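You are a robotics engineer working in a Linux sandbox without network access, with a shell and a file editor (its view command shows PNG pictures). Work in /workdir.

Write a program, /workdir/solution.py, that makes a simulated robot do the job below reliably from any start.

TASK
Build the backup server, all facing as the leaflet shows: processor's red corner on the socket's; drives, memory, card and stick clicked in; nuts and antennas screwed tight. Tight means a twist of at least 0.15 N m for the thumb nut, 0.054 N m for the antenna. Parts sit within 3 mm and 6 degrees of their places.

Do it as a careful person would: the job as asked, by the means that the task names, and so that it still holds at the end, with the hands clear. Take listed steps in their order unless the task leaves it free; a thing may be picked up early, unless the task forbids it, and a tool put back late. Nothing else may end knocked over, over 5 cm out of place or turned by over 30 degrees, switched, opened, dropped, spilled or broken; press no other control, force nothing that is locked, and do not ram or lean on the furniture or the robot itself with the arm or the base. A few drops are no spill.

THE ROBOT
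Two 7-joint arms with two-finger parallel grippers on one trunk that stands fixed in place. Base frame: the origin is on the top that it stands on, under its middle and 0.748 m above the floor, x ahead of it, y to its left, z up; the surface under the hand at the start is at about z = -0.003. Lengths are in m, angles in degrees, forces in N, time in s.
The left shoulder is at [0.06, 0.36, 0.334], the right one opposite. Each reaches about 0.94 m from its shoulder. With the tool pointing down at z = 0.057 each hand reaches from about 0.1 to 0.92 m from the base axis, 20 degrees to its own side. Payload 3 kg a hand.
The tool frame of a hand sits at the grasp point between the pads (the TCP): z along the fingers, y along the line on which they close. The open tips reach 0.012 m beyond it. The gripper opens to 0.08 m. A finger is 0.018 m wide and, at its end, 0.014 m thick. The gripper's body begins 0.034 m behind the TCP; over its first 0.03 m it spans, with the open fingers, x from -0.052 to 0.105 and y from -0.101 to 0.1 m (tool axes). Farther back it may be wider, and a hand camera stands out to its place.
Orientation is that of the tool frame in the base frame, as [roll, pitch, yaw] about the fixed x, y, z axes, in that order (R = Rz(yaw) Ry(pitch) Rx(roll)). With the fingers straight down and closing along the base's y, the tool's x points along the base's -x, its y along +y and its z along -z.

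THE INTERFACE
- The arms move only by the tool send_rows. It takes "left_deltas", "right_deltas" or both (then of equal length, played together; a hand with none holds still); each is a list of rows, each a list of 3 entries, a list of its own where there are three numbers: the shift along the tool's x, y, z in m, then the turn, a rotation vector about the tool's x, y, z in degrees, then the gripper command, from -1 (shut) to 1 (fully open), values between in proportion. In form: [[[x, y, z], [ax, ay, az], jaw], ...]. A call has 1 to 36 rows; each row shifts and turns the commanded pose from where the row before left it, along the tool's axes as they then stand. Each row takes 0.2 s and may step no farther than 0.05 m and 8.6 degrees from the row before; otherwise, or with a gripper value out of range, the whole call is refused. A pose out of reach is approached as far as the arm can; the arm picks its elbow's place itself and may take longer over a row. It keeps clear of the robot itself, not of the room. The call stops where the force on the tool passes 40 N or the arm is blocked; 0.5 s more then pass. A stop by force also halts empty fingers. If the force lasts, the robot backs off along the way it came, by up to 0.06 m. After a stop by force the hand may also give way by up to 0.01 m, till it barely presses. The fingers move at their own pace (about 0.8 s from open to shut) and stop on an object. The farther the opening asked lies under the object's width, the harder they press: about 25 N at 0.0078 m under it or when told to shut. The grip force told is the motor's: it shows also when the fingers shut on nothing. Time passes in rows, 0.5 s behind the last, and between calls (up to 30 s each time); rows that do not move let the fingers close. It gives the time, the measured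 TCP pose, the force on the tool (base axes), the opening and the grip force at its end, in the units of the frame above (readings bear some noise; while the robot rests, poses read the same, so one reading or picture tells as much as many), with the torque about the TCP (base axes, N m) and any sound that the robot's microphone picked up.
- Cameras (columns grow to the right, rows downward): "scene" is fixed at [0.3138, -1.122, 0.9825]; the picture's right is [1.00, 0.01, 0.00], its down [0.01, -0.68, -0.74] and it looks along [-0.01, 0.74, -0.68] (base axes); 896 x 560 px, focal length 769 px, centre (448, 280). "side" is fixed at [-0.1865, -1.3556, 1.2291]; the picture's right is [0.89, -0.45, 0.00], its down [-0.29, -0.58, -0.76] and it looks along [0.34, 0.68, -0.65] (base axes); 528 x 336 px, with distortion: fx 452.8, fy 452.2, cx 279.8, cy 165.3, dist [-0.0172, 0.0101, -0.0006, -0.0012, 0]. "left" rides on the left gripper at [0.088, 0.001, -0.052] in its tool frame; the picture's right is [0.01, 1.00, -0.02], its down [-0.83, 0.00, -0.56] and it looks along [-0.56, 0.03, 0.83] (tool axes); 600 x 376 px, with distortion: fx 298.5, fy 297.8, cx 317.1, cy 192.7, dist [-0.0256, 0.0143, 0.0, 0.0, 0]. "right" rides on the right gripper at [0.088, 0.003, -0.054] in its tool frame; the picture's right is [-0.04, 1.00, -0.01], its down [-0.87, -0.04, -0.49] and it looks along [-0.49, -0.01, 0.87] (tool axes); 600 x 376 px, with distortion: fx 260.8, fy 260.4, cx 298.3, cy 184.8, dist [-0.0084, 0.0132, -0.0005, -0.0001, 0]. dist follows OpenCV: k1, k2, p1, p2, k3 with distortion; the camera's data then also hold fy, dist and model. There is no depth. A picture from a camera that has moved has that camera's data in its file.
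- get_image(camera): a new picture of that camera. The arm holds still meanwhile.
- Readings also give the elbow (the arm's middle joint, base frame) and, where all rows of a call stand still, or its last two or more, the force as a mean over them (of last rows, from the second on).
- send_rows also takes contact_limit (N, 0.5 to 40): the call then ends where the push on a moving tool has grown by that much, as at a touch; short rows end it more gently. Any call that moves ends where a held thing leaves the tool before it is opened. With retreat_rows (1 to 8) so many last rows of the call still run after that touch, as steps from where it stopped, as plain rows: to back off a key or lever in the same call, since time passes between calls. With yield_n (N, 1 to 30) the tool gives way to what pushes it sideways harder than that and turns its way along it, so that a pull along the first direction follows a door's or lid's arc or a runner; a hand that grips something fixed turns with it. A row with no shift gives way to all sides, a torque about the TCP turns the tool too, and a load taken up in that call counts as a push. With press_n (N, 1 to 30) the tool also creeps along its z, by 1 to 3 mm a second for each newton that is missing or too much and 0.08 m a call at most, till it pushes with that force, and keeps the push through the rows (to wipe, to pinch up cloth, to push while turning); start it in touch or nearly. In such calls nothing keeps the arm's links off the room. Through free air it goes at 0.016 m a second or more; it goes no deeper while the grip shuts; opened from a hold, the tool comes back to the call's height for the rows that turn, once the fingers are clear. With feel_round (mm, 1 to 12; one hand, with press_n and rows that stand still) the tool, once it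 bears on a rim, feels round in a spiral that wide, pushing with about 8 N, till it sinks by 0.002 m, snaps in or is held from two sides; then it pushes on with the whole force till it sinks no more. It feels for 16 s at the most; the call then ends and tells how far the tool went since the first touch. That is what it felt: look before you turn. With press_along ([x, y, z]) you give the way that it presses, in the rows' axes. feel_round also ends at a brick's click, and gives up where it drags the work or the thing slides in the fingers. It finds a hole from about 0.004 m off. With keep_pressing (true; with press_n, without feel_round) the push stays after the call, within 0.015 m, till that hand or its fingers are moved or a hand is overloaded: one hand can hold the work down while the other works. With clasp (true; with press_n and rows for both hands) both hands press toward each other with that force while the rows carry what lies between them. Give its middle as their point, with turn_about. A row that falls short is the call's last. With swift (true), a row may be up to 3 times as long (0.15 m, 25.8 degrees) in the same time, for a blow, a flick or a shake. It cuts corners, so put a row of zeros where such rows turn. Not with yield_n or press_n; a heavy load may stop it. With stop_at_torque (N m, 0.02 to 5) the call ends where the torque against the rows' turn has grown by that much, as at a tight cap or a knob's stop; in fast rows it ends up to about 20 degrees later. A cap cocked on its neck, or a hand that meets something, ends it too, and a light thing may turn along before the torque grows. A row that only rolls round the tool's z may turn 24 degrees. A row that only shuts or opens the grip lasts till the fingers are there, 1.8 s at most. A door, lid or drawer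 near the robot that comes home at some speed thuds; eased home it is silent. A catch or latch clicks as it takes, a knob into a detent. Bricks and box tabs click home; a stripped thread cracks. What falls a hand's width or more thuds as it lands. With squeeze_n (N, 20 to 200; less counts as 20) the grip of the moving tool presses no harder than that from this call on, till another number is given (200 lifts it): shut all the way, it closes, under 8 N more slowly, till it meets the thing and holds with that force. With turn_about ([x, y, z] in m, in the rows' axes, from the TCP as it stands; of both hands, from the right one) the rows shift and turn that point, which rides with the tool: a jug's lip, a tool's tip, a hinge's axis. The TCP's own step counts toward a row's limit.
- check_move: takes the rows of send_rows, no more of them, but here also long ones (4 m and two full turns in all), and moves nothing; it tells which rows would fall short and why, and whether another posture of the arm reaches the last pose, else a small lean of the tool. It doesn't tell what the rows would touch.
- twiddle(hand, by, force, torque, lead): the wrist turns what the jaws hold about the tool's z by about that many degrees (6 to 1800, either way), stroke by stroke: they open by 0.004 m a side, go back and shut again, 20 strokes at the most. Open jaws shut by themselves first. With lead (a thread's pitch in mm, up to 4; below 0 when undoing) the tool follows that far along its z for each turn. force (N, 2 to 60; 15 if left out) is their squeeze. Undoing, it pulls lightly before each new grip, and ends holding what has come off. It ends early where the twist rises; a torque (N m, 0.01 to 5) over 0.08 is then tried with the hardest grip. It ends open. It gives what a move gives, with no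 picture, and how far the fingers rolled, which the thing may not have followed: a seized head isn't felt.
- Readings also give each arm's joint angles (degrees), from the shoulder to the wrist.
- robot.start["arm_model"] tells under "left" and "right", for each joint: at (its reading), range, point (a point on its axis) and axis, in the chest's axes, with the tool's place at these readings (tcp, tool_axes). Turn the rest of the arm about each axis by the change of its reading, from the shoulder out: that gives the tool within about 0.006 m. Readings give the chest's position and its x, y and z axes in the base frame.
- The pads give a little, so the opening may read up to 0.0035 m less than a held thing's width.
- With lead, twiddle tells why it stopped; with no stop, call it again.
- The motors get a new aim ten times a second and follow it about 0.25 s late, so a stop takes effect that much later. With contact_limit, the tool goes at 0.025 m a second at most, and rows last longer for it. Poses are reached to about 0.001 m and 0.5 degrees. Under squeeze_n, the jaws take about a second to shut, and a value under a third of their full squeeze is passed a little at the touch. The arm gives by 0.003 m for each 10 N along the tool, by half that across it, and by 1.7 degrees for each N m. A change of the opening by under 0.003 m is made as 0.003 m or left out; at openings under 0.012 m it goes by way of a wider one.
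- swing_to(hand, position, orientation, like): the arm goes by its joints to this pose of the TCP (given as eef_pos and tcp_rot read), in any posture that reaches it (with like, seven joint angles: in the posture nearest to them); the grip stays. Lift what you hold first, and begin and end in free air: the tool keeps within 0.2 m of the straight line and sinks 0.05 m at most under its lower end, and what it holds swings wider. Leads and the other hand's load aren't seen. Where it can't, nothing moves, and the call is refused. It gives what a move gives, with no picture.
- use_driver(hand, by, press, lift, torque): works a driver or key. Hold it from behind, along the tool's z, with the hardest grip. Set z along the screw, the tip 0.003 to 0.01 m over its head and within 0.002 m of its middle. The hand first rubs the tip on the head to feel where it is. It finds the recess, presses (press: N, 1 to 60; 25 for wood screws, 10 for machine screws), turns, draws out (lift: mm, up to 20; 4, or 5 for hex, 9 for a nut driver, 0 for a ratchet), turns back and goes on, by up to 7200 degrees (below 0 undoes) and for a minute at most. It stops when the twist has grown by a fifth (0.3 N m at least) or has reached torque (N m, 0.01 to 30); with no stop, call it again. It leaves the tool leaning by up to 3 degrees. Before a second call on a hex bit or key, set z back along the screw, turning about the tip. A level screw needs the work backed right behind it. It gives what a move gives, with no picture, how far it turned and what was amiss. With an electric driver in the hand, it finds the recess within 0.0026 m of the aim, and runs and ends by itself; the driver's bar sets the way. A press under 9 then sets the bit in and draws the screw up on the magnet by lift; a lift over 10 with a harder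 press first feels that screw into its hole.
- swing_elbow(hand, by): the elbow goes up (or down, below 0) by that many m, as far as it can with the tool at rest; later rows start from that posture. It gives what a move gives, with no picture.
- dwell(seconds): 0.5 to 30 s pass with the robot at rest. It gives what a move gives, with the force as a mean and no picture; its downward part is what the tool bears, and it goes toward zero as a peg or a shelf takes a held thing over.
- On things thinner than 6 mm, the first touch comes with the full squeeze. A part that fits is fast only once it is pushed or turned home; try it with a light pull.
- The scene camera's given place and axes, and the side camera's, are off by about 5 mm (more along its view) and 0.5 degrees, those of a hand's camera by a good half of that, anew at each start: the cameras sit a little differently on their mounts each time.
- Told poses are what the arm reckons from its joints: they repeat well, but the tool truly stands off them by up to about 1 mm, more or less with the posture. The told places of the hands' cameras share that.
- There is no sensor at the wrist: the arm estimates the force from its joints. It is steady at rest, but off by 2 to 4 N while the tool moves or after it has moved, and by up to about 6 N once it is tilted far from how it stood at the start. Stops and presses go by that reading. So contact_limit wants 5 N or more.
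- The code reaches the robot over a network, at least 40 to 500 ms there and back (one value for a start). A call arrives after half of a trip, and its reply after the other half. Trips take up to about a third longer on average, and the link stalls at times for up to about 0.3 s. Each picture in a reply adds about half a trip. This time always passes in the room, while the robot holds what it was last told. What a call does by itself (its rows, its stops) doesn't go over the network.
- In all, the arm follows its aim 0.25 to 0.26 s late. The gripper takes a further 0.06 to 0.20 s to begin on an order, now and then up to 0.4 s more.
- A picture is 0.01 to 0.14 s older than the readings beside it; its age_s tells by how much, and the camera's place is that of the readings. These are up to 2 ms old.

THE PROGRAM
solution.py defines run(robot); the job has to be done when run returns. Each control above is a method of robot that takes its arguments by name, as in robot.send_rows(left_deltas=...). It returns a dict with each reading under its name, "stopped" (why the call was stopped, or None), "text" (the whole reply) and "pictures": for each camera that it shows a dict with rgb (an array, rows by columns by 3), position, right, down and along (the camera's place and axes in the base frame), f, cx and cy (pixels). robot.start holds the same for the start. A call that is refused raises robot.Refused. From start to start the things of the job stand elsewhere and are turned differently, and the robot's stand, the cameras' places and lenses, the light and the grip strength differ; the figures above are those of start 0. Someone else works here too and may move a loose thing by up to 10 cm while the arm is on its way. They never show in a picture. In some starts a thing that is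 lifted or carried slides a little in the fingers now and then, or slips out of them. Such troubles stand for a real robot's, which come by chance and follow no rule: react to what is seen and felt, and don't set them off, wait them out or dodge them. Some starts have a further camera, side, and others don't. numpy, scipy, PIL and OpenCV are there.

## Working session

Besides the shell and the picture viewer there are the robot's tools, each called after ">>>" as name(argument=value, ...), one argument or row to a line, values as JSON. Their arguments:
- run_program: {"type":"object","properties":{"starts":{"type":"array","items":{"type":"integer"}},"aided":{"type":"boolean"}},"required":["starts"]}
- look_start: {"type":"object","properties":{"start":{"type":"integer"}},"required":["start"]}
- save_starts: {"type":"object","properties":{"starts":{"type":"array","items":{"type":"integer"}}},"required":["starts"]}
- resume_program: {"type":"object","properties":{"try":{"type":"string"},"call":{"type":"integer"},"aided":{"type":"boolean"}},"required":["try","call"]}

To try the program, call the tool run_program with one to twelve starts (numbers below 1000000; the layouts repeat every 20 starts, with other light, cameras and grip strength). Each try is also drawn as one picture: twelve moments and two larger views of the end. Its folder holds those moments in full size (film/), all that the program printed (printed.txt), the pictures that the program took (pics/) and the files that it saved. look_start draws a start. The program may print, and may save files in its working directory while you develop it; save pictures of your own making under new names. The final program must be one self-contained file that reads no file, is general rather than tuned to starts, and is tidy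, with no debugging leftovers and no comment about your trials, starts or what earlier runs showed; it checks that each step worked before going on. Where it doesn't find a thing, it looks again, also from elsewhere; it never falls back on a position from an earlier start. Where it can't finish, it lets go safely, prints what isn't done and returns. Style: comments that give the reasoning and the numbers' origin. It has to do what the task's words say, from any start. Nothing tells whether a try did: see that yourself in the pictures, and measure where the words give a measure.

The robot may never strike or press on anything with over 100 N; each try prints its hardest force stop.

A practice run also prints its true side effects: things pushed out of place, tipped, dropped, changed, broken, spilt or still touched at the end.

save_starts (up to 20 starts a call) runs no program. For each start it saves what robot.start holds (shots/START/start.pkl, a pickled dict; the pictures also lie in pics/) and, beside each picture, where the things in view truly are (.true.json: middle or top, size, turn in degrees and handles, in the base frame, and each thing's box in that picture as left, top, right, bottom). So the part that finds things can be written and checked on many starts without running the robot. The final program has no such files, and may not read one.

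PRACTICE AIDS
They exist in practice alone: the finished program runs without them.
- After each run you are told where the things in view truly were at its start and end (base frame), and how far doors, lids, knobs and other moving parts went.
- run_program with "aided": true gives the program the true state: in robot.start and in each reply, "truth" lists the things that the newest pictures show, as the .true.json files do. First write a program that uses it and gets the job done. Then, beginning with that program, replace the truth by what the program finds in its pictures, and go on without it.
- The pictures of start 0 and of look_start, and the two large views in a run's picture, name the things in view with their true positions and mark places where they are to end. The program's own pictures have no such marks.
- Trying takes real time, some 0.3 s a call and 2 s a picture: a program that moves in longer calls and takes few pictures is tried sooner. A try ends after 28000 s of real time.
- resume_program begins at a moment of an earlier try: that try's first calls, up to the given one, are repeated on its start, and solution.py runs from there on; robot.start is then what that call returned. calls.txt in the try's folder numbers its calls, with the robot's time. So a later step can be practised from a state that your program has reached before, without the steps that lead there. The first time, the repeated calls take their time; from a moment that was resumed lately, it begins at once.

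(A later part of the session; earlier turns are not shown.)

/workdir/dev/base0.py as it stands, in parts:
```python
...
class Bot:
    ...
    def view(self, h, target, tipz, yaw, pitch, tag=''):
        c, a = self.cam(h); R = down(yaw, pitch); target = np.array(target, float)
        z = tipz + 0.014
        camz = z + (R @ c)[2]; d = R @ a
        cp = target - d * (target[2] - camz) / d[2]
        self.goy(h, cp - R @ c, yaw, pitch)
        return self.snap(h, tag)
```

View /workdir/v/a.png

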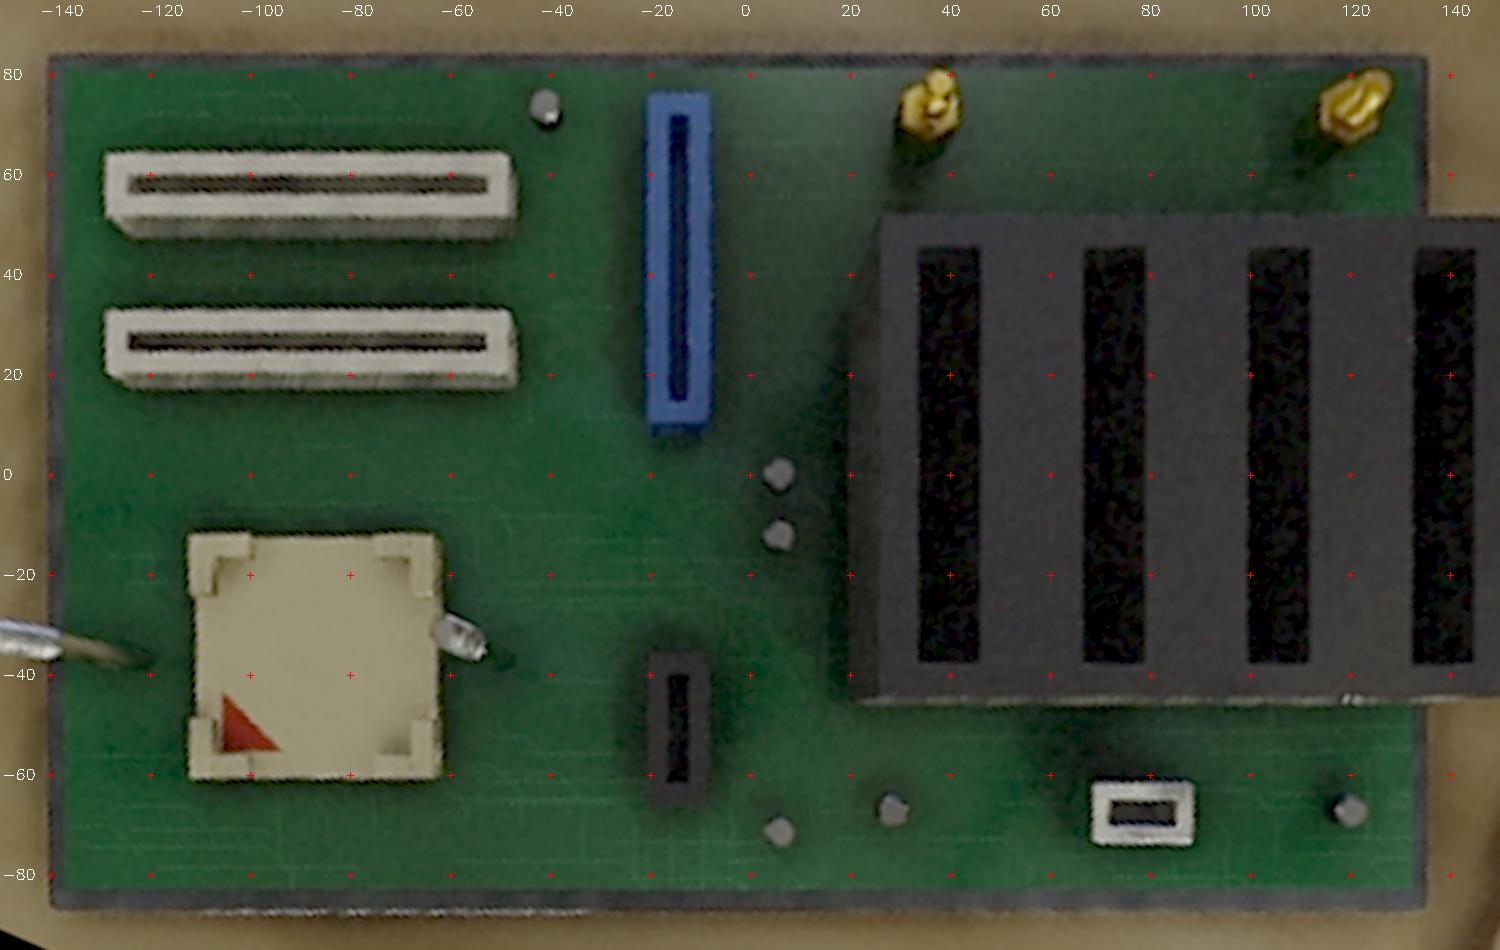

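View /workdir/v/b.png

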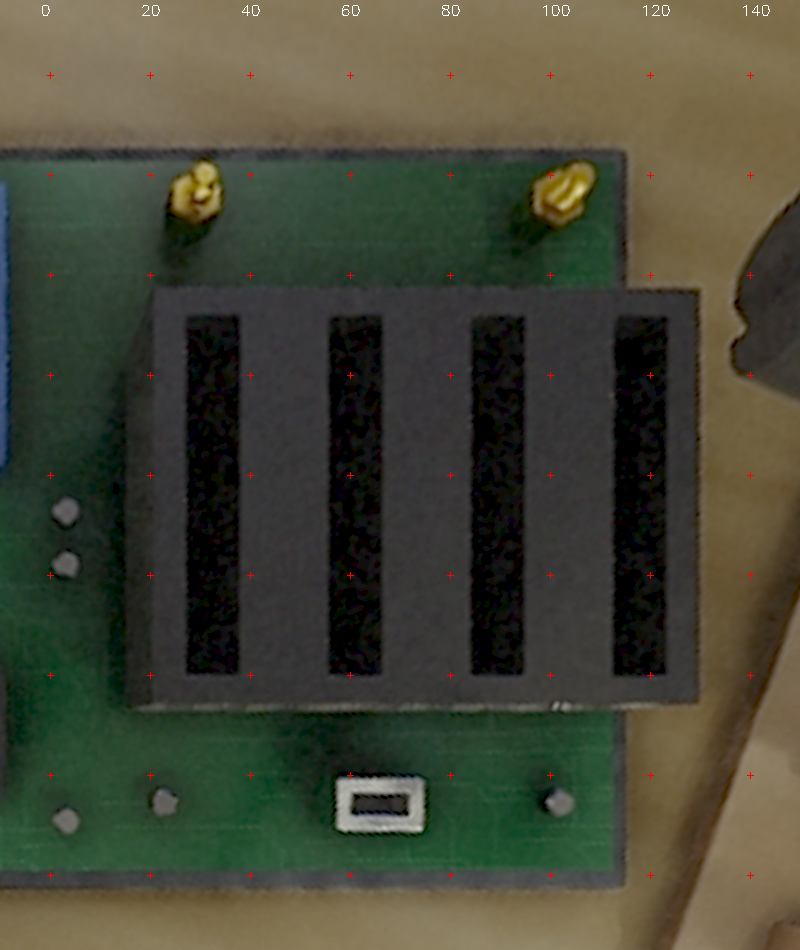

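```bash
mkdir -p /workdir/src && cd /workdir/src && cat > 10_head.py <<'EOF'
import itertools

import cv2
import numpy as np
from scipy.spatial.transform import Rotation

EOF
cat > 20_geom.py <<'EOF'

# ---------------------------------------------------------------------------------------------
# Poses (4 x 4, millimetres and degrees) and shapes
# ---------------------------------------------------------------------------------------------

UP = np.array([0.0, 0.0, 1.0])


def shift(x=0.0, y=0.0, z=0.0):
    pose = np.eye(4)
    pose[:3, 3] = x, y, z
    return pose


def turn(x=0.0, y=0.0, z=0.0):
    """The turn by this rotation vector."""
    pose = np.eye(4)
    pose[:3, :3] = cv2.Rodrigues(np.radians([x, y, z]))[0]
    return pose


def inverse(pose):
    out = np.eye(4)
    out[:3, :3] = pose[:3, :3].T
    out[:3, 3] = -pose[:3, :3].T @ pose[:3, 3]
    return out


def apply(pose, points):
    return np.asarray(points, float) @ pose[:3, :3].T + pose[:3, 3]


def rotvec(pose):
    return Rotation.from_matrix(pose[:3, :3]).as_rotvec(degrees=True)


def nudged(pose, step, about):
    """The pose shifted by step[:3] and turned by step[3:6] round a point, in the outer axes."""
    return shift(*(about + step[:3])) @ turn(*step[3:6]) @ shift(*-about) @ pose


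def yaw_of(pose):
    return np.degrees(np.arctan2(pose[1, 0], pose[0, 0]))


def lean_of(pose):
    return np.degrees(np.arccos(np.clip(pose[2, 2], -1, 1)))


def wrap(angle, period=360.0):
    return (angle + period / 2) % period - period / 2


def length(vector):
    return np.linalg.norm(vector, axis=-1)


def unit(vector):
    return vector / (length(vector)[..., None] + 1e-12)


def oblong(x, y, dx, dy, z):
    return np.array([[x + a * dx / 2, y + b * dy / 2, z] for a, b in ((-1, -1), (1, -1), (1, 1), (-1, 1))])


def ring(x, y, diameter, z, corners=24):
    angle = np.arange(corners) * 2 * np.pi / corners
    return np.c_[x + diameter / 2 * np.cos(angle), y + diameter / 2 * np.sin(angle), np.full(corners, z)]


class Piece:
    """A convex prism between two loops, or (without the lower loop) a flat mark on a face.

    `edges` names those that show well in a picture: t(op), s(ides), b(ottom).
    """

    def __init__(self, lower, upper, colour=None, edges='tsb', at=np.eye(4)):
        self.upper = apply(at, upper)
        self.lower = None if lower is None else apply(at, lower)
        self.colour, self.edges = colour, edges
        self.normal = at[:3, 2]
        self.round = len(upper) > 8
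        if lower is not None:
            self.sides = unit(np.cross(np.roll(self.lower, -1, 0) - self.lower, self.upper - self.lower))

    def lines(self):
        """Each edge as (start, end, normal of one face, of the other, whether it is a crease)."""
        count = len(self.upper)
        for i in range(count):
            j = (i + 1) % count
            side = self.normal if self.lower is None else self.sides[i]
            if 't' in self.edges:
                yield self.upper[i], self.upper[j], self.normal, side, True
            if self.lower is not None and 'b' in self.edges:
                yield self.lower[i], self.lower[j], -self.normal, side, True
            if self.lower is not None and 's' in self.edges:
                yield self.lower[i], self.upper[i], self.sides[i - 1], side, not self.round

    def planes(self):
        """Rows (n, d) with n . x < d inside; a third of a round piece's sides is enough for that."""
        pick = slice(None, None, 3 if self.round else 1)
        normals = np.vstack([self.normal, -self.normal, self.sides[pick]])
        points = np.vstack([self.upper[0], self.lower[0], self.lower[pick]])
        return np.c_[normals, (normals * points).sum(1)]


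def block(x, y, dx, dy, z0, z1, *more, **named):
    return Piece(oblong(x, y, dx, dy, z0), oblong(x, y, dx, dy, z1), *more, **named)


def rod(x, y, d0, d1, z0, z1, *more, **named):
    return Piece(ring(x, y, d0, z0), ring(x, y, d1, z1), *more, **named)


def mark(loop, *more, **named):
    return Piece(None, loop, *more, **named)


class Shape:
    """Pieces, with points along their edges to look for in pictures."""

    def __init__(self, pieces, spacing=2.0, counts=None):
        self.pieces = pieces
        lines = [line for piece in pieces for line in piece.lines()]
        self.counts = counts or [max(1, round(length(b - a) / spacing)) for a, b, *_ in lines]
        rows = []
        for (a, b, one, other, crease), count in zip(lines, self.counts):
            for part in (np.arange(count) + 1) / (count + 1):
                rows.append(np.r_[a + (b - a) * part, unit(b - a), one, other, crease, length(b - a) / count])
        rows = np.array(rows).reshape(-1, 14)
        self.points, self.along, self.one, self.other = (rows[:, i:i + 3] for i in (0, 3, 6, 9))
        self.crease, self.share = rows[:, 12] > 0, rows[:, 13]
        planes = [piece.planes() for piece in pieces if piece.lower is not None]
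        self.planes = np.vstack(planes)
        self.first = np.cumsum([0] + [len(p) for p in planes[:-1]])
        self.corners = np.vstack([loop for p in pieces if p.lower is not None for loop in (p.lower, p.upper)])
        self.low, self.high = self.corners.min(0), self.corners.max(0)
        self.middle = (self.low + self.high) / 2

    def hides(self, points, eye):
        """Whether a piece lies between each point and the eye (all in the shape's frame)."""
        outside = points @ self.planes[:, :3].T - self.planes[:, 3]
        closing = outside - (self.planes[:, :3] @ eye - self.planes[:, 3])
        crossing = outside / np.where(np.abs(closing) < 1e-9, 1e-9, closing)
        enters = np.maximum.reduceat(np.where(closing > -1e-9, crossing, 0), self.first, axis=1)
        leaves = np.minimum.reduceat(np.where(closing > -1e-9, 1, crossing), self.first, axis=1)
        return (np.maximum(enters, 0) < np.minimum(leaves, 1)).any(1)


class Body:
    """A shape of some size at some pose."""

    def __init__(self, shape, pose, scale=1.0):
        self.shape, self.pose, self.scale = shape, pose, scale

    def at(self, pose):
        return Body(self.shape, pose, self.scale)

    def world(self, points):
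        return apply(self.pose, np.asarray(points, float) * self.scale)

    def local(self, points):
        return apply(inverse(self.pose), points) / self.scale

    @property
    def middle(self):
        return self.world(self.shape.middle)

    def hides(self, points, eye):
        return self.shape.hides(self.local(points), self.local(eye))

EOF
cat > ../dev/vis0.py <<'EOF'
FINGER = Shape([block(0, 7, 21, 18, -12, 13.5), Piece(oblong(0, 42, 26, 50, -36), oblong(0, 7, 21, 18, -6))])

class View:
    def __init__(self, picture, hand, width, mounts):
        self.hand, self.width, self.mounts = hand, width, mounts
        self.f = np.array([picture['f'], picture.get('fy', picture['f'])])
        self.centre = np.array([picture['cx'], picture['cy']]) + PIXOFF
        lens = np.array([[self.f[0], 0, self.centre[0]], [0, self.f[1], self.centre[1]], [0, 0, 1]])
        size = picture['rgb'].shape[1::-1]
        u, v = cv2.initUndistortRectifyMap(lens, np.array(picture.get('dist', np.zeros(5)), float), None, lens, size, cv2.CV_32FC1)
        self.rgb = cv2.remap(picture['rgb'].astype(np.float32), u, v, cv2.INTER_LANCZOS4, borderMode=cv2.BORDER_REPLICATE).clip(0, 255)
        self.valid = (u > 3) & (v > 3) & (u < size[0] - 4) & (v < size[1] - 4)
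        self.valid[:3] = self.valid[-3:] = self.valid[:, :3] = self.valid[:, -3:] = False
        self.told = np.eye(4)
        self.told[:3, :3] = Rotation.from_matrix(np.c_[picture['right'], picture['down'], picture['along']]).as_matrix()
        self.told[:3, 3] = 1000 * np.asarray(picture['position'])
        self.slack = np.eye(4)
        soft = cv2.GaussianBlur(self.rgb, (0, 0), 0.7)
        self.gx, self.gy = cv2.Scharr(soft, -1, 1, 0) / 32, cv2.Scharr(soft, -1, 0, 1) / 32
        self.soft = soft
    @property
    def camera(self): return self.told @ self.mounts[self.hand][1] @ self.slack
    @property
    def tool(self): return self.told @ inverse(self.mounts[self.hand][0])
    def fingers(self):
        return [Body(FINGER, self.tool @ turn(z=a) @ shift(y=self.width / 2)) for a in (0, 180)]
    def pixels(self, points):
        q = apply(inverse(self.camera), points)
        return q[..., :2] / np.maximum(q[..., 2:], 1e-3) * self.f + self.centre
    def inside(self, px):
        i = np.clip(np.round(px), 0, np.array(self.valid.shape[::-1]) - 1).astype(int)
        return self.valid[i[..., 1], i[..., 0]]
PIXOFF = -0.5
def sample(image, px):
    px = px.astype(np.float32)
    return cv2.remap(image, px[..., 0], px[..., 1], cv2.INTER_CUBIC, borderMode=cv2.BORDER_REPLICATE)

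def outline(view, body, others):
    sh = body.shape; eye = view.camera[:3, 3]
    to = unit(body.local(eye) - sh.points)
    a, b = (to * sh.one).sum(1), (to * sh.other).sum(1)
    show = np.where(sh.crease, np.maximum(a, b) > 0.05, (a > 0) != (b > 0))
    idx = np.flatnonzero(show)
    idx = idx[view.inside(view.pixels(body.world(sh.points[idx])))]
    for o in [body] + view.fingers() + list(others):
        if len(idx): idx = idx[~o.hides(body.world(sh.points[idx] + 0.5 * (sh.one[idx] + sh.other[idx])), eye)]
    return idx

def measure(view, body, others, reach):
    sh = body.shape; idx = outline(view, body, others)
    if not len(idx): return idx, np.zeros((0, 2)), np.zeros(0), np.zeros(0)
    px = view.pixels(body.world(sh.points[idx]))
    t = view.pixels(body.world(sh.points[idx] + sh.along[idx])) - px
    span = np.minimum(length(t) * sh.share[idx] / 3, 1); t = unit(t); n = np.c_[-t[:, 1], t[:, 0]]
    off = np.arange(-reach - 0.5, reach + 0.51, 0.5)
    g = 0
    for k in (-1.2, 0, 1.2):
        at = px[:, None] + off[None, :, None] * n[:, None] + k * t[:, None]
        g = g + (sample(view.gx, at) * n[:, None, :1] + sample(view.gy, at) * n[:, None, 1:]) / 3
    g = length(g)
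    light = sample(view.soft, px[:, None]).mean((1, 2))
    s = g / (1.5 + 0.05 * light)[:, None]
    peak = (g[:, 1:-1] >= g[:, :-2]) & (g[:, 1:-1] > g[:, 2:])
    score = peak * np.sqrt(s[:, 1:-1]) * np.exp(-0.5 * (off[1:-1] / reach) ** 2)
    k = score.argmax(1) + 1; r = np.arange(len(k))
    a, b, c = g[r, k - 1], g[r, k], g[r, k + 1]
    d = off[k] + 0.5 * np.clip(0.5 * (a - c) / (a - 2 * b + c - 1e-9), -0.5, 0.5)
    w = peak.any(1) * s[r, k] ** 2 / (s[r, k] ** 2 + 4) * span
    return idx, n, (px * n).sum(1) + d, w

def residual(view, X, n, d):
    cam = view.camera; q = apply(inverse(cam), X)
    r = d - (view.pixels(X) * n).sum(1)
    nf = n * view.f
    g = np.c_[nf, -(nf * q[:, :2]).sum(1) / q[:, 2]] / q[:, 2:]
    return r, g, q
EOF
cat > ../dev/geo.py <<'EOF'
import glob, pickle, sys
for f in ['../src/10_head.py', '../src/20_geom.py', 'vis0.py']: exec(open(f).read())
np.set_printoptions(precision=2, suppress=True, linewidth=200)
def load(run, pat='*'):
    mounts = {}; views = []; ms = {'left': [], 'right': []}
    for f in sorted(glob.glob(run + '/p*.pkl')):
        p = pickle.load(open(f, 'rb')); h = f.split('/')[-1][:-4].split('_')[1]
        if h not in ms: continue
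        v = View(p, h, p['state'][h + '_gripper_width'] * 1000, mounts); v.name = f.split('/')[-1][:-4]; v.truth = p['truth']; v.state = p['state']
        T = shift(*np.array(p['state'][h + '_eef_pos']) * 1000); T[:3, :3] = Rotation.from_euler('xyz', p['state'][h + '_tcp_rot'], degrees=True).as_matrix()
        ms[h].append(inverse(T) @ v.told); views.append(v)
    for h in ms:
        if not ms[h]: continue
        M = shift(*np.mean([m[:3, 3] for m in ms[h]], 0)); M[:3, :3] = Rotation.from_matrix([m[:3, :3] for m in ms[h]]).mean().as_matrix()
        print(h, 'told mount', M[:3, 3], 'sd', np.std([m[:3, 3] for m in ms[h]], 0))
        mounts[h] = [M, np.eye(4)]
    return views, mounts
def draw(view, bodies, sc=2, crop=None, others=()):
    im = cv2.resize((255 * (view.rgb[:, :, ::-1] / 255) ** 0.6).astype(np.uint8), None, fx=sc, fy=sc, interpolation=cv2.INTER_CUBIC); allp = []
    for b in bodies:
        for u in view.pixels(b.world(b.shape.points[outline(view, b, [o for o in list(bodies) + list(others) if o is not b])])):
            cv2.circle(im, tuple(np.round(((u + 0.5) * sc - 0.5) * 16).astype(int).tolist()), 10, (255, 0, 255), -1, cv2.LINE_AA, 4); allp.append(u)
    if crop:
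        c = (np.min(allp, 0) + np.max(allp, 0)) / 2 * sc if allp else (0, 0); im = cv2.getRectSubPix(im, crop, tuple(np.round(c)))
    return im[::-1, ::-1]
def sheet(name, ims, cols):
    ims = list(ims)
    while len(ims) % cols: ims.append(np.zeros_like(ims[0]))
    cv2.imwrite('/workdir/v/%s.png' % name, np.vstack([np.hstack(ims[i:i + cols]) for i in range(0, len(ims), cols)]))
EOF
cat > ../dev/fitboard.py <<'EOF'
exec(open('geo.py').read())
G = dict(bx=280, by=174, bz=14, px=274, py=168, pz=16, mx=-85, m1=57, m2=27, ml=78, mw=12, mz=28, mil=69, miw=3.8, cx=-12, cy=44, cl=64, cw=12, cz=26, cil=55, ciw=3.8,
         hx=-12, hy=-48, hl=30, hw=12, hz=26, hil=21, hiw=4, sx=-85, sy=-35, sw=48, sz=21, sw2=50, sz2=24, si=38.5, sl=12.5, ux=80, uy=-66, ul=20, uw=12, uz=26, uil=13, uiw=5,
         gx=76, gy=-3, gl=108, gw=82, gz=58, gp=28, gil=70.8, giw=10.3, td=35, tD=5, tz=80, a1=38, a2=120, ay=72, aD=6, az=36, az0=26, tx=-85, ty=-35)
def board(G, counts=None):
    g = type('G', (), G)
    P = [block(0, 0, g.bx, g.by, 0, g.bz, edges=''), block(0, 0, g.px, g.py, g.bz, g.pz, edges='t' if COARSE else '')]
    def slot(x, y, dx, dy, z, ix, iy): return [block(x, y, dx, dy, g.pz, z, edges='ts'), mark(oblong(x, y, ix, iy, z))]
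    P += slot(g.mx, g.m1, g.ml, g.mw, g.mz, g.mil, g.miw) + slot(g.mx, g.m2, g.ml, g.mw, g.mz, g.mil, g.miw)
    P[2].edges = P[4].edges = 'tsb'
    P += slot(g.cx, g.cy, g.cw, g.cl, g.cz, g.ciw, g.cil) + slot(g.hx, g.hy, g.hw, g.hl, g.hz, g.hiw, g.hil) + slot(g.ux, g.uy, g.ul, g.uw, g.uz, g.uil, g.uiw)
    P += [block(g.gx, g.gy, g.gl, g.gw, g.pz, g.gz, edges='ts')] + [mark(oblong(g.gx + g.gp * k, g.gy, g.giw, g.gil, g.gz)) for k in (-1.5, -.5, .5, 1.5)]
    P += [block(g.sx, g.sy, g.sw, g.sw, g.pz, g.sz, edges='tb')]
    w = (g.sw2 - g.si) / 2
    for a in (-1, 1):
        for b in (-1, 1):
            P += [block(g.sx + a * (g.sw2 - g.sl) / 2, g.sy + b * (g.sw2 - w) / 2, g.sl, w, g.sz, g.sz2, edges=''), block(g.sx + a * (g.sw2 - w) / 2, g.sy + b * (g.sw2 - g.sl) / 2, w, g.sl, g.sz, g.sz2, edges='')]
            o, i, e = g.sw2 / 2, g.si / 2, g.sw2 / 2 - g.sl
            P += [mark(np.array([[g.sx + a * x, g.sy + b * y, g.sz2] for x, y in ((o, o), (e, o), (e, i), (i, i), (i, e), (o, e))]))]
        P += [rod(g.tx + a * g.td, g.ty, g.tD, g.tD, 62, g.tz, edges='ts'), rod(g.tx + a * g.td, g.ty, 5, 5, 16, 62, edges='')]
    P += [rod(x, g.ay, g.aD, g.aD, g.az0, g.az, edges='ts') for x in (g.a1, g.a2)]
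    return Shape(P, 2.5, counts)
COARSE = True
def fit(run, G, free=True):
    global COARSE
    views, mounts = load(run); allv = views; views = [v for v in views if v.name.endswith('_b')]
    t = [t for t in views[0].truth if t['name'] == 'backup server'][0]
    B = Body(board(G), shift(t['centre'][0] * 1e3, t['centre'][1] * 1e3, t['foot_top_z'][0] * 1e3) @ turn(z=t['yaw']), t['size'][0] / 0.28)
    keys = list(G); G0 = dict(G); nv = len(views); N = 7 + 12 + 6 * nv + len(keys) + 2
    acc = np.zeros(N)
    for it, reach in enumerate([8, 8, 5, 5, 4, 3, 3, 3, 2, 2, 2, 1.5, 1.5, 1.5, 1.5]):
        COARSE = it < 4; geo = free and it >= 3
        B.shape = board(G)
        if geo: dP = np.stack([board({**G, k: G[k] + 0.01}, B.shape.counts).points - B.shape.points for k in keys], -1) / 0.01
        sig = np.r_[10, 10, 10, TILT, TILT, 5, 1e-5 if free else 0.03, [3, 3, 3, .5, .5, .5] * 2, [.3, .3, .3, .05, .05, .05] * nv, [3 if geo else 1e-5] * len(keys), FS, FS]
        H = np.diag(1 / sig ** 2); b = -acc / sig ** 2; rs = []
        for i, v in enumerate(views):
            idx, n, d, w = measure(v, B, [], reach); X = B.world(B.shape.points[idx])
            r, g, q = residual(v, X, n, d); gw = g @ v.camera[:3, :3].T; arm = X - B.pose[:3, 3]
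            J = np.zeros((len(r), N)); J[:, :7] = np.c_[gw, np.radians(np.cross(arm, gw)), (gw * arm).sum(1)]
            Jc = -np.c_[g, np.radians(np.cross(q, g))]; o = 7 + 6 * (v.hand == 'right'); J[:, o:o + 6] = Jc; J[:, 19 + 6 * i:25 + 6 * i] = Jc
            if geo: J[:, 19 + 6 * nv:-2] = np.einsum('ni,nik->nk', gw @ B.pose[:3, :3] * B.scale, dP[idx])
            J[:, -2 + (v.hand == 'right')] = ((v.pixels(X) - v.centre) * n).sum(1)
            w = w / (1 + (r / (0.35 * reach)) ** 2) / 1.0
            H += J.T @ (J * w[:, None]); b += J.T @ (w * r); rs.append(np.sqrt((w * r * r).sum() / w.sum()))
        x = np.linalg.solve(H, b); acc += x
        B.pose = nudged(B.pose, x[:6], B.pose[:3, 3]); B.scale *= 1 + x[6]
        for j, h in enumerate(('left', 'right')):
            if h in mounts: mounts[h][1] = mounts[h][1] @ shift(*x[7 + 6 * j:10 + 6 * j]) @ turn(*x[10 + 6 * j:13 + 6 * j])
        for i, v in enumerate(views): v.slack = v.slack @ shift(*x[19 + 6 * i:22 + 6 * i]) @ turn(*x[22 + 6 * i:25 + 6 * i])
        for v in allv: v.f = v.f * (1 + x[-2 + (v.hand == 'right')])
        G = {k: G[k] + x[19 + 6 * nv + j] for j, k in enumerate(keys)}
    print('rms', np.array(rs)); print('pose', B.pose[:3, 3], rotvec(B.pose), B.scale, t['centre'], t['foot_top_z'], t['yaw'], t['size']); print('mounts', acc[7:19], 'f%', acc[-2:] * 100)
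    print('slack rms', np.sqrt((acc[19:19 + 6 * nv].reshape(-1, 6) ** 2).mean(0)))
    for h in mounts: print(h, 'mean world slack', np.mean([v.camera[:3, :3] @ v.slack[:3, 3] for v in views if v.hand == h], 0), np.mean([v.camera[:3, :3] @ rotvec(v.slack) for v in views if v.hand == h], 0))
    if free: print({k: round(float(v), 2) for k, v in G.items()})
    return B, views, mounts, allv, G
TILT = 1e-3; FS = 1e-6
if __name__ == '__main__':
    for run in ('../runs/004_start13', '../runs/004_start19'):
        B, views, mounts, allv, G2 = fit(run, G)
    sheet('a', [draw(views[i], [B], 3) for i in (1, 6)], 1)
EOF
cd ../dev; time python3 fitboard.py
```

```text
left told mount [ 85.38  -1.16 -50.98] sd [0.22 0.22 0.16]
right told mount [ 89.79  -4.32 -49.27] sd [0.18 0.28 0.28]
rms [0.37 0.4  0.3  0.32 0.35 0.39 0.33 0.39 0.26 0.41 0.52 0.36 0.32 0.28 0.35 0.32 0.37 0.4  0.41 0.46 0.38 0.37]
pose [ 316.18 -135.1     0.58] [  -0.      0.   -147.83] 1.021428574059307 [0.317, -0.136, 0.04] [-0.002, 0.081] -148.0 [0.286, 0.178, 0.083]
mounts [ 0.22 -0.07 -4.76 -0.03  0.07  0.39  1.52  1.68  2.56  0.04 -0.04 -0.09] f% [ 0. -0.]
slack rms [0.51 0.64 0.59 0.06 0.05 0.04]
left mean world slack [-0.21  0.32  0.03] [ 0.02  0.02 -0.  ]
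right mean world slack [ 0.2  -0.32 -0.03] [-0.02 -0.03  0.  ]
{'bx': 280.0, 'by': 174.0, 'bz': 14.0, 'px': 274.0, 'py': 168.0, 'pz': 16.0, 'mx': -84.0, 'm1': 57.73, 'm2': 27.73, 'ml': 77.57, 'mw': 11.55, 'mz': 29.27, 'mil': 72.38, 'miw': 4.07, 'cx': -12.11, 'cy': 44.28, 'cl': 66.58, 'cw': 12.2, 'cz': 24.66, 'cil': 57.63, 'ciw': 3.91, 'hx': -12.15, 'hy': -49.98, 'hl': 28.8, 'hw': 11.58, 'hz': 27.71, 'hil': 21.63, 'hiw': 4.45, 'sx': -84.01, 'sy': -35.77, 'sw': 47.48, 'sz': 21.92, 'sw2': 47.76, 'sz2': 25.28, 'si': 39.0, 'sl': 11.85, 'ux': 77.93, 'uy': -65.7, 'ul': 19.23, 'uw': 11.44, 'uz': 27.58, 'uil': 13.52, 'uiw': 5.57, 'gx': 76.1, 'gy': -3.82, 'gl': 108.08, 'gw': 81.58, 'gz': 55.92, 'gp': 28.09, 'gil': 71.04, 'giw': 10.54, 'td': 35.94, 'tD': 3.38, 'tz': 79.39, 'a1': 38.12, 'a2': 120.12, 'ay': 72.96, 'aD': 4.06, 'az': 33.51, 'az0': 26.0, 'tx': -84.98, 'ty': -34.53}
left told mount [ 91.34   5.39 -48.09] sd [0.21 0.19 0.2 ]
right told mount [ 87.5   -2.96 -50.05] sd [0.2  0.21 0.17]
rms [0.18 0.22 0.22 0.18 0.21 0.19 0.23 0.23 0.18 0.25 0.21 0.23 0.22 0.22 0.22 0.22 0.19 0.22 0.21 0.21 0.19 0.19]
pose [ 310.62 -112.98   -2.85] [  0.     0.   -68.14] 0.9785714040736325 [0.312, -0.113, 0.035] [-0.004, 0.074] -68.0 [0.274, 0.17, 0.079]
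mounts [-1.01  1.77  4.54  0.21 -0.09  0.11  0.08 -0.68  0.7  -0.19  0.02 -0.24] f% [0. 0.]
slack rms [0.53 0.22 0.23 0.02 0.05 0.02]
left mean world slack [-0.18  0.1   0.  ] [-0.  0.  0.]
right mean world slack [ 0.18 -0.1  -0.  ] [-0.03 -0.02  0.  ]
{'bx': 280.0, 'by': 174.0, 'bz': 14.0, 'px': 274.0, 'py': 168.0, 'pz': 16.0, 'mx': -82.9, 'm1': 55.96, 'm2': 26.01, 'ml': 76.7, 'mw': 11.82, 'mz': 27.78, 'mil': 68.78, 'miw': 3.83, 'cx': -11.96, 'cy': 41.99, 'cl': 62.66, 'cw': 11.63, 'cz': 27.68, 'cil': 54.74, 'ciw': 3.95, 'hx': -11.98, 'hy': -47.96, 'hl': 29.04, 'hw': 11.77, 'hz': 26.67, 'hil': 21.35, 'hiw': 4.34, 'sx': -82.89, 'sy': -33.98, 'sw': 47.08, 'sz': 21.76, 'sw2': 47.07, 'sz2': 25.25, 'si': 38.56, 'sl': 11.45, 'ux': 77.58, 'uy': -63.84, 'ul': 18.8, 'uw': 11.34, 'uz': 27.41, 'uil': 13.1, 'uiw': 5.09, 'gx': 76.01, 'gy': -2.04, 'gl': 107.46, 'gw': 81.68, 'gz': 54.54, 'gp': 27.95, 'gil': 70.86, 'giw': 10.71, 'td': 35.63, 'tD': 4.63, 'tz': 78.64, 'a1': 36.57, 'a2': 117.34, 'ay': 70.65, 'aD': 5.06, 'az': 35.37, 'az0': 26.0, 'tx': -82.81, 'ty': -33.9}
real	0m59.274s
user	1m8.040s
sys	0m1.154s
```

View /workdir/v/a.png

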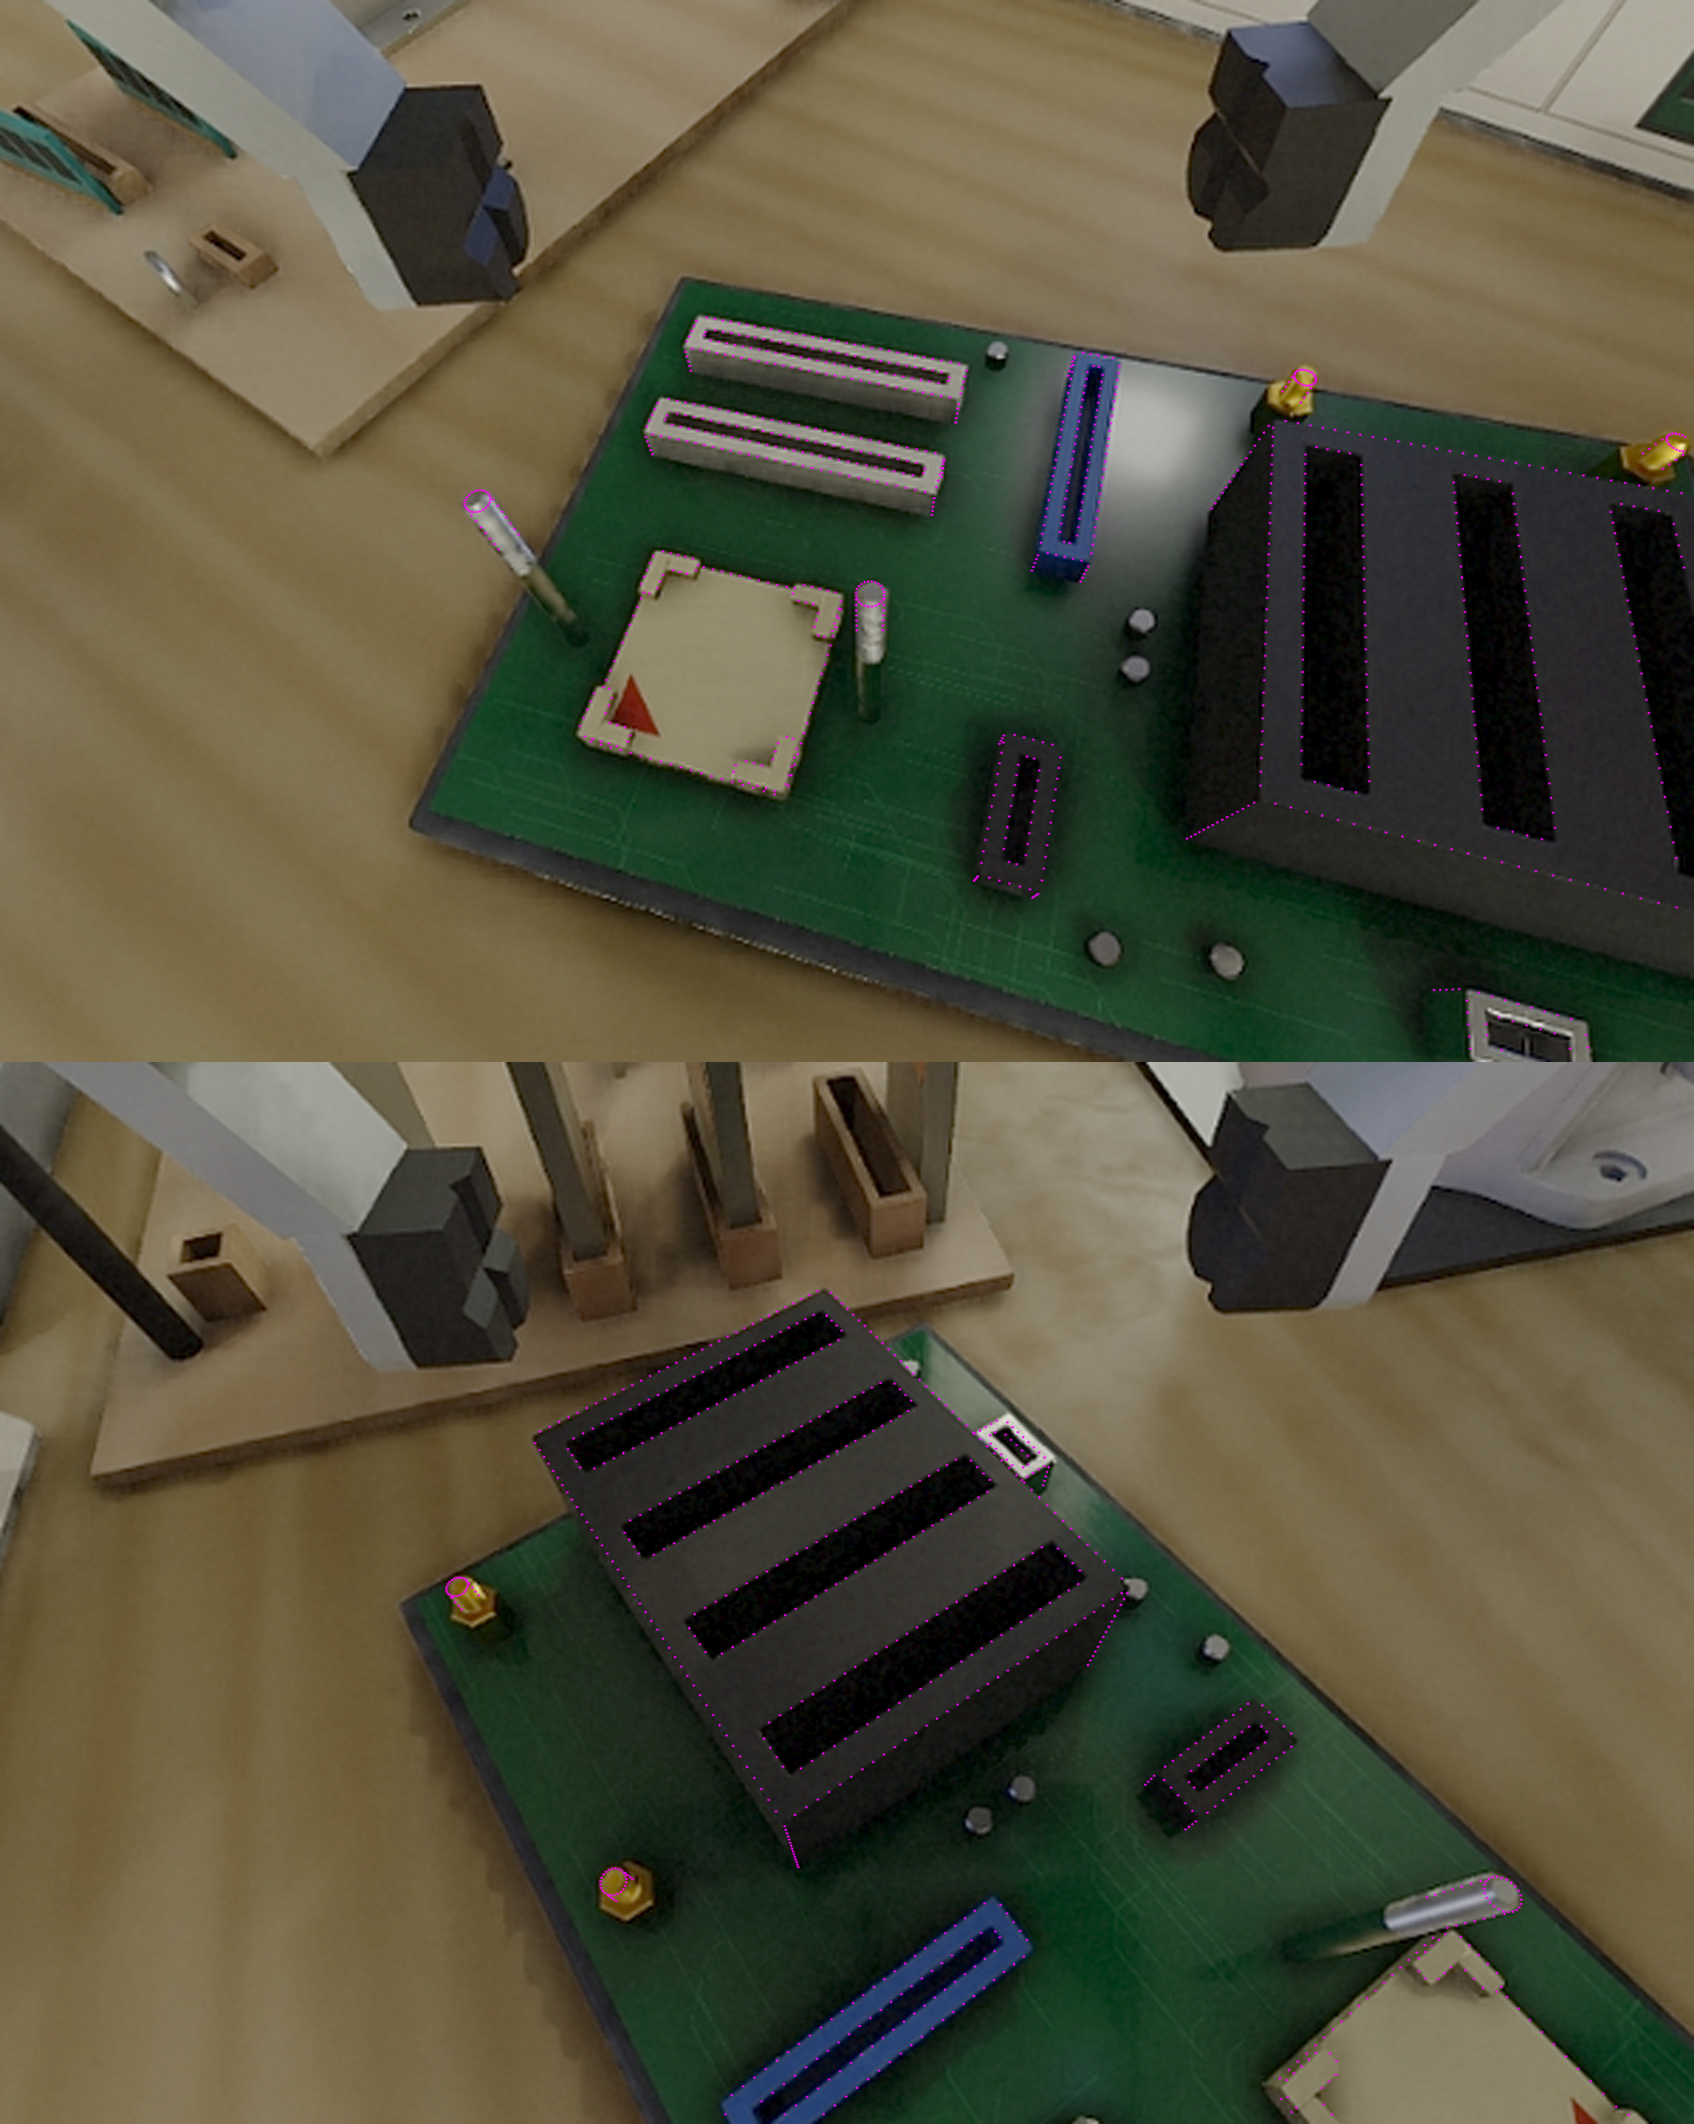

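```bash
cd /workdir/dev && cat > fb2.py <<'EOF'
exec(open('fitboard.py').read().split("if __name__")[0])
G.update(mx=-83,m1=56,m2=26,ml=76.8,mw=11.8,mz=28,mil=68.8,miw=3.8,cx=-12,cy=42,cl=62.8,cw=11.8,cz=28,cil=54.8,ciw=3.8,hx=-12,hy=-48,hl=29,hw=12,hz=27,hil=21.2,hiw=4.3,sx=-83,sy=-34,sw=47,sz=22,sw2=47,sz2=25.5,si=38.5,sl=11.5,ux=77.6,uy=-64,ul=19,uw=11.4,uz=27.6,uil=13,uiw=5.2,gx=76,gy=-2,gl=107.6,gw=81.8,gz=54.8,gp=28,gil=70.9,giw=10.6,td=35.6,tD=5,tz=79.5,a1=36.6,a2=117.4,ay=70.6,aD=5.2,az=35.6,tx=-83,ty=-34)
TILT=0.1; FS=0.01
ims=[]
for run in ('../runs/004_start13', '../runs/004_start19'):
    B, views, mounts, allv, G2 = fit(run, G)
    pickle.dump((B.pose,B.scale,mounts,{v.name:v.slack for v in views}),open(run+'/cal.pk','wb'))
def zoom(v,P,half=20,sc=6,pts=()):
    u=v.pixels(P); M=np.array([[sc,0,-(u[0]-half)*sc],[0,sc,-(u[1]-half)*sc]])
    im=cv2.warpAffine((255*(v.rgb[:,:,::-1]/255)**0.6).astype(np.uint8),M,(2*half*sc,2*half*sc),flags=cv2.INTER_CUBIC)
    for q in pts: cv2.circle(im,tuple(np.round((v.pixels(q)-u+half)*sc).astype(int).tolist()),1,(255,0,255),-1)
    return im
for x,y,z,D in ((G2['a1'],G2['ay'],G2['az'],5.5),(G2['a2'],G2['ay'],G2['az'],5.5),(-83-G2['td'],-34,G2['tz'],5),(-83+G2['td'],-34,G2['tz'],5)):
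    vs=sorted([v for v in views if v.inside(v.pixels(B.world([x,y,z])))], key=lambda v: length(v.camera[:3,3]-B.world([x,y,z]))+(v.hand=='right')*60)[:7]
    ims+=[zoom(v,B.world([x,y,z-6]),pts=B.world(ring(x,y,D,z,12))) for v in vs]
sheet('a',ims,7)
EOF
python3 fb2.py
```

```text
left told mount [ 85.38  -1.16 -50.98] sd [0.22 0.22 0.16]
right told mount [ 89.79  -4.32 -49.27] sd [0.18 0.28 0.28]
rms [0.25 0.4  0.23 0.26 0.25 0.25 0.27 0.35 0.25 0.29 0.31 0.19 0.29 0.22 0.28 0.21 0.19 0.2  0.22 0.41 0.24 0.24]
pose [ 316.58 -134.42    0.88] [  -0.05    0.08 -148.18] 1.0214285772167873 [0.317, -0.136, 0.04] [-0.002, 0.081] -148.0 [0.286, 0.178, 0.083]
mounts [ 0.98 -0.   -4.58 -0.05 -0.13  0.7   1.92  0.23  3.87 -0.15 -0.05  0.18] f% [ 0.04 -0.03]
slack rms [0.91 0.69 0.41 0.06 0.08 0.03]
left mean world slack [0.06 0.23 0.02] [ 0.02 -0.01  0.  ]
right mean world slack [-0.06 -0.23 -0.02] [-0.02  0.   -0.  ]
{'bx': 280.0, 'by': 174.0, 'bz': 14.0, 'px': 274.0, 'py': 168.0, 'pz': 16.0, 'mx': -83.24, 'm1': 56.5, 'm2': 26.28, 'ml': 77.38, 'mw': 11.91, 'mz': 27.32, 'mil': 69.01, 'miw': 3.87, 'cx': -11.81, 'cy': 42.31, 'cl': 63.07, 'cw': 11.95, 'cz': 27.41, 'cil': 55.23, 'ciw': 3.75, 'hx': -11.8, 'hy': -48.3, 'hl': 29.09, 'hw': 11.74, 'hz': 26.42, 'hil': 21.59, 'hiw': 4.32, 'sx': -83.17, 'sy': -34.12, 'sw': 47.77, 'sz': 21.18, 'sw2': 47.55, 'sz2': 24.85, 'si': 38.84, 'sl': 11.61, 'ux': 76.78, 'uy': -64.47, 'ul': 19.12, 'uw': 11.29, 'uz': 30.13, 'uil': 12.59, 'uiw': 5.29, 'gx': 76.75, 'gy': -1.95, 'gl': 108.4, 'gw': 82.22, 'gz': 54.54, 'gp': 28.18, 'gil': 71.51, 'giw': 10.59, 'td': 35.79, 'tD': 4.18, 'tz': 79.07, 'a1': 36.83, 'a2': 117.25, 'ay': 70.76, 'aD': 4.09, 'az': 37.35, 'az0': 26.0, 'tx': -83.03, 'ty': -34.56}
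left told mount [ 91.34   5.39 -48.09] sd [0.21 0.19 0.2 ]
right told mount [ 87.5   -2.96 -50.05] sd [0.2  0.21 0.17]
rms [0.17 0.22 0.2  0.18 0.2  0.18 0.22 0.22 0.19 0.18 0.2  0.21 0.21 0.2  0.2  0.2  0.19 0.21 0.2  0.21 0.19 0.19]
pose [ 310.3  -112.73   -3.32] [  0.07   0.08 -67.99] 0.9785714241289183 [0.312, -0.113, 0.035] [-0.004, 0.074] -68.0 [0.274, 0.17, 0.079]
mounts [-1.59  1.48  4.88  0.23 -0.04 -0.03 -0.15 -0.93  1.14 -0.18  0.08 -0.38] f% [0.09 0.07]
slack rms [0.17 0.13 0.16 0.01 0.02 0.02]
left mean world slack [-0.05  0.15 -0.  ] [ 0.01 -0.01 -0.  ]
right mean world slack [ 0.05 -0.15  0.  ] [-0.02 -0.    0.  ]
{'bx': 280.0, 'by': 174.0, 'bz': 14.0, 'px': 274.0, 'py': 168.0, 'pz': 16.0, 'mx': -82.61, 'm1': 55.94, 'm2': 26.0, 'ml': 76.63, 'mw': 11.83, 'mz': 27.55, 'mil': 68.72, 'miw': 3.81, 'cx': -11.71, 'cy': 41.98, 'cl': 62.64, 'cw': 11.63, 'cz': 27.55, 'cil': 54.72, 'ciw': 3.95, 'hx': -11.71, 'hy': -47.93, 'hl': 29.01, 'hw': 11.78, 'hz': 26.56, 'hil': 21.36, 'hiw': 4.33, 'sx': -82.58, 'sy': -33.96, 'sw': 47.05, 'sz': 21.56, 'sw2': 47.03, 'sz2': 25.05, 'si': 38.53, 'sl': 11.44, 'ux': 76.17, 'uy': -64.05, 'ul': 18.79, 'uw': 11.21, 'uz': 30.41, 'uil': 12.81, 'uiw': 5.04, 'gx': 76.23, 'gy': -2.02, 'gl': 107.5, 'gw': 81.68, 'gz': 54.51, 'gp': 27.96, 'gil': 70.85, 'giw': 10.72, 'td': 35.84, 'tD': 5.07, 'tz': 77.98, 'a1': 36.36, 'a2': 116.87, 'ay': 70.46, 'aD': 4.56, 'az': 36.89, 'az0': 26.0, 'tx': -82.49, 'ty': -33.94}
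```

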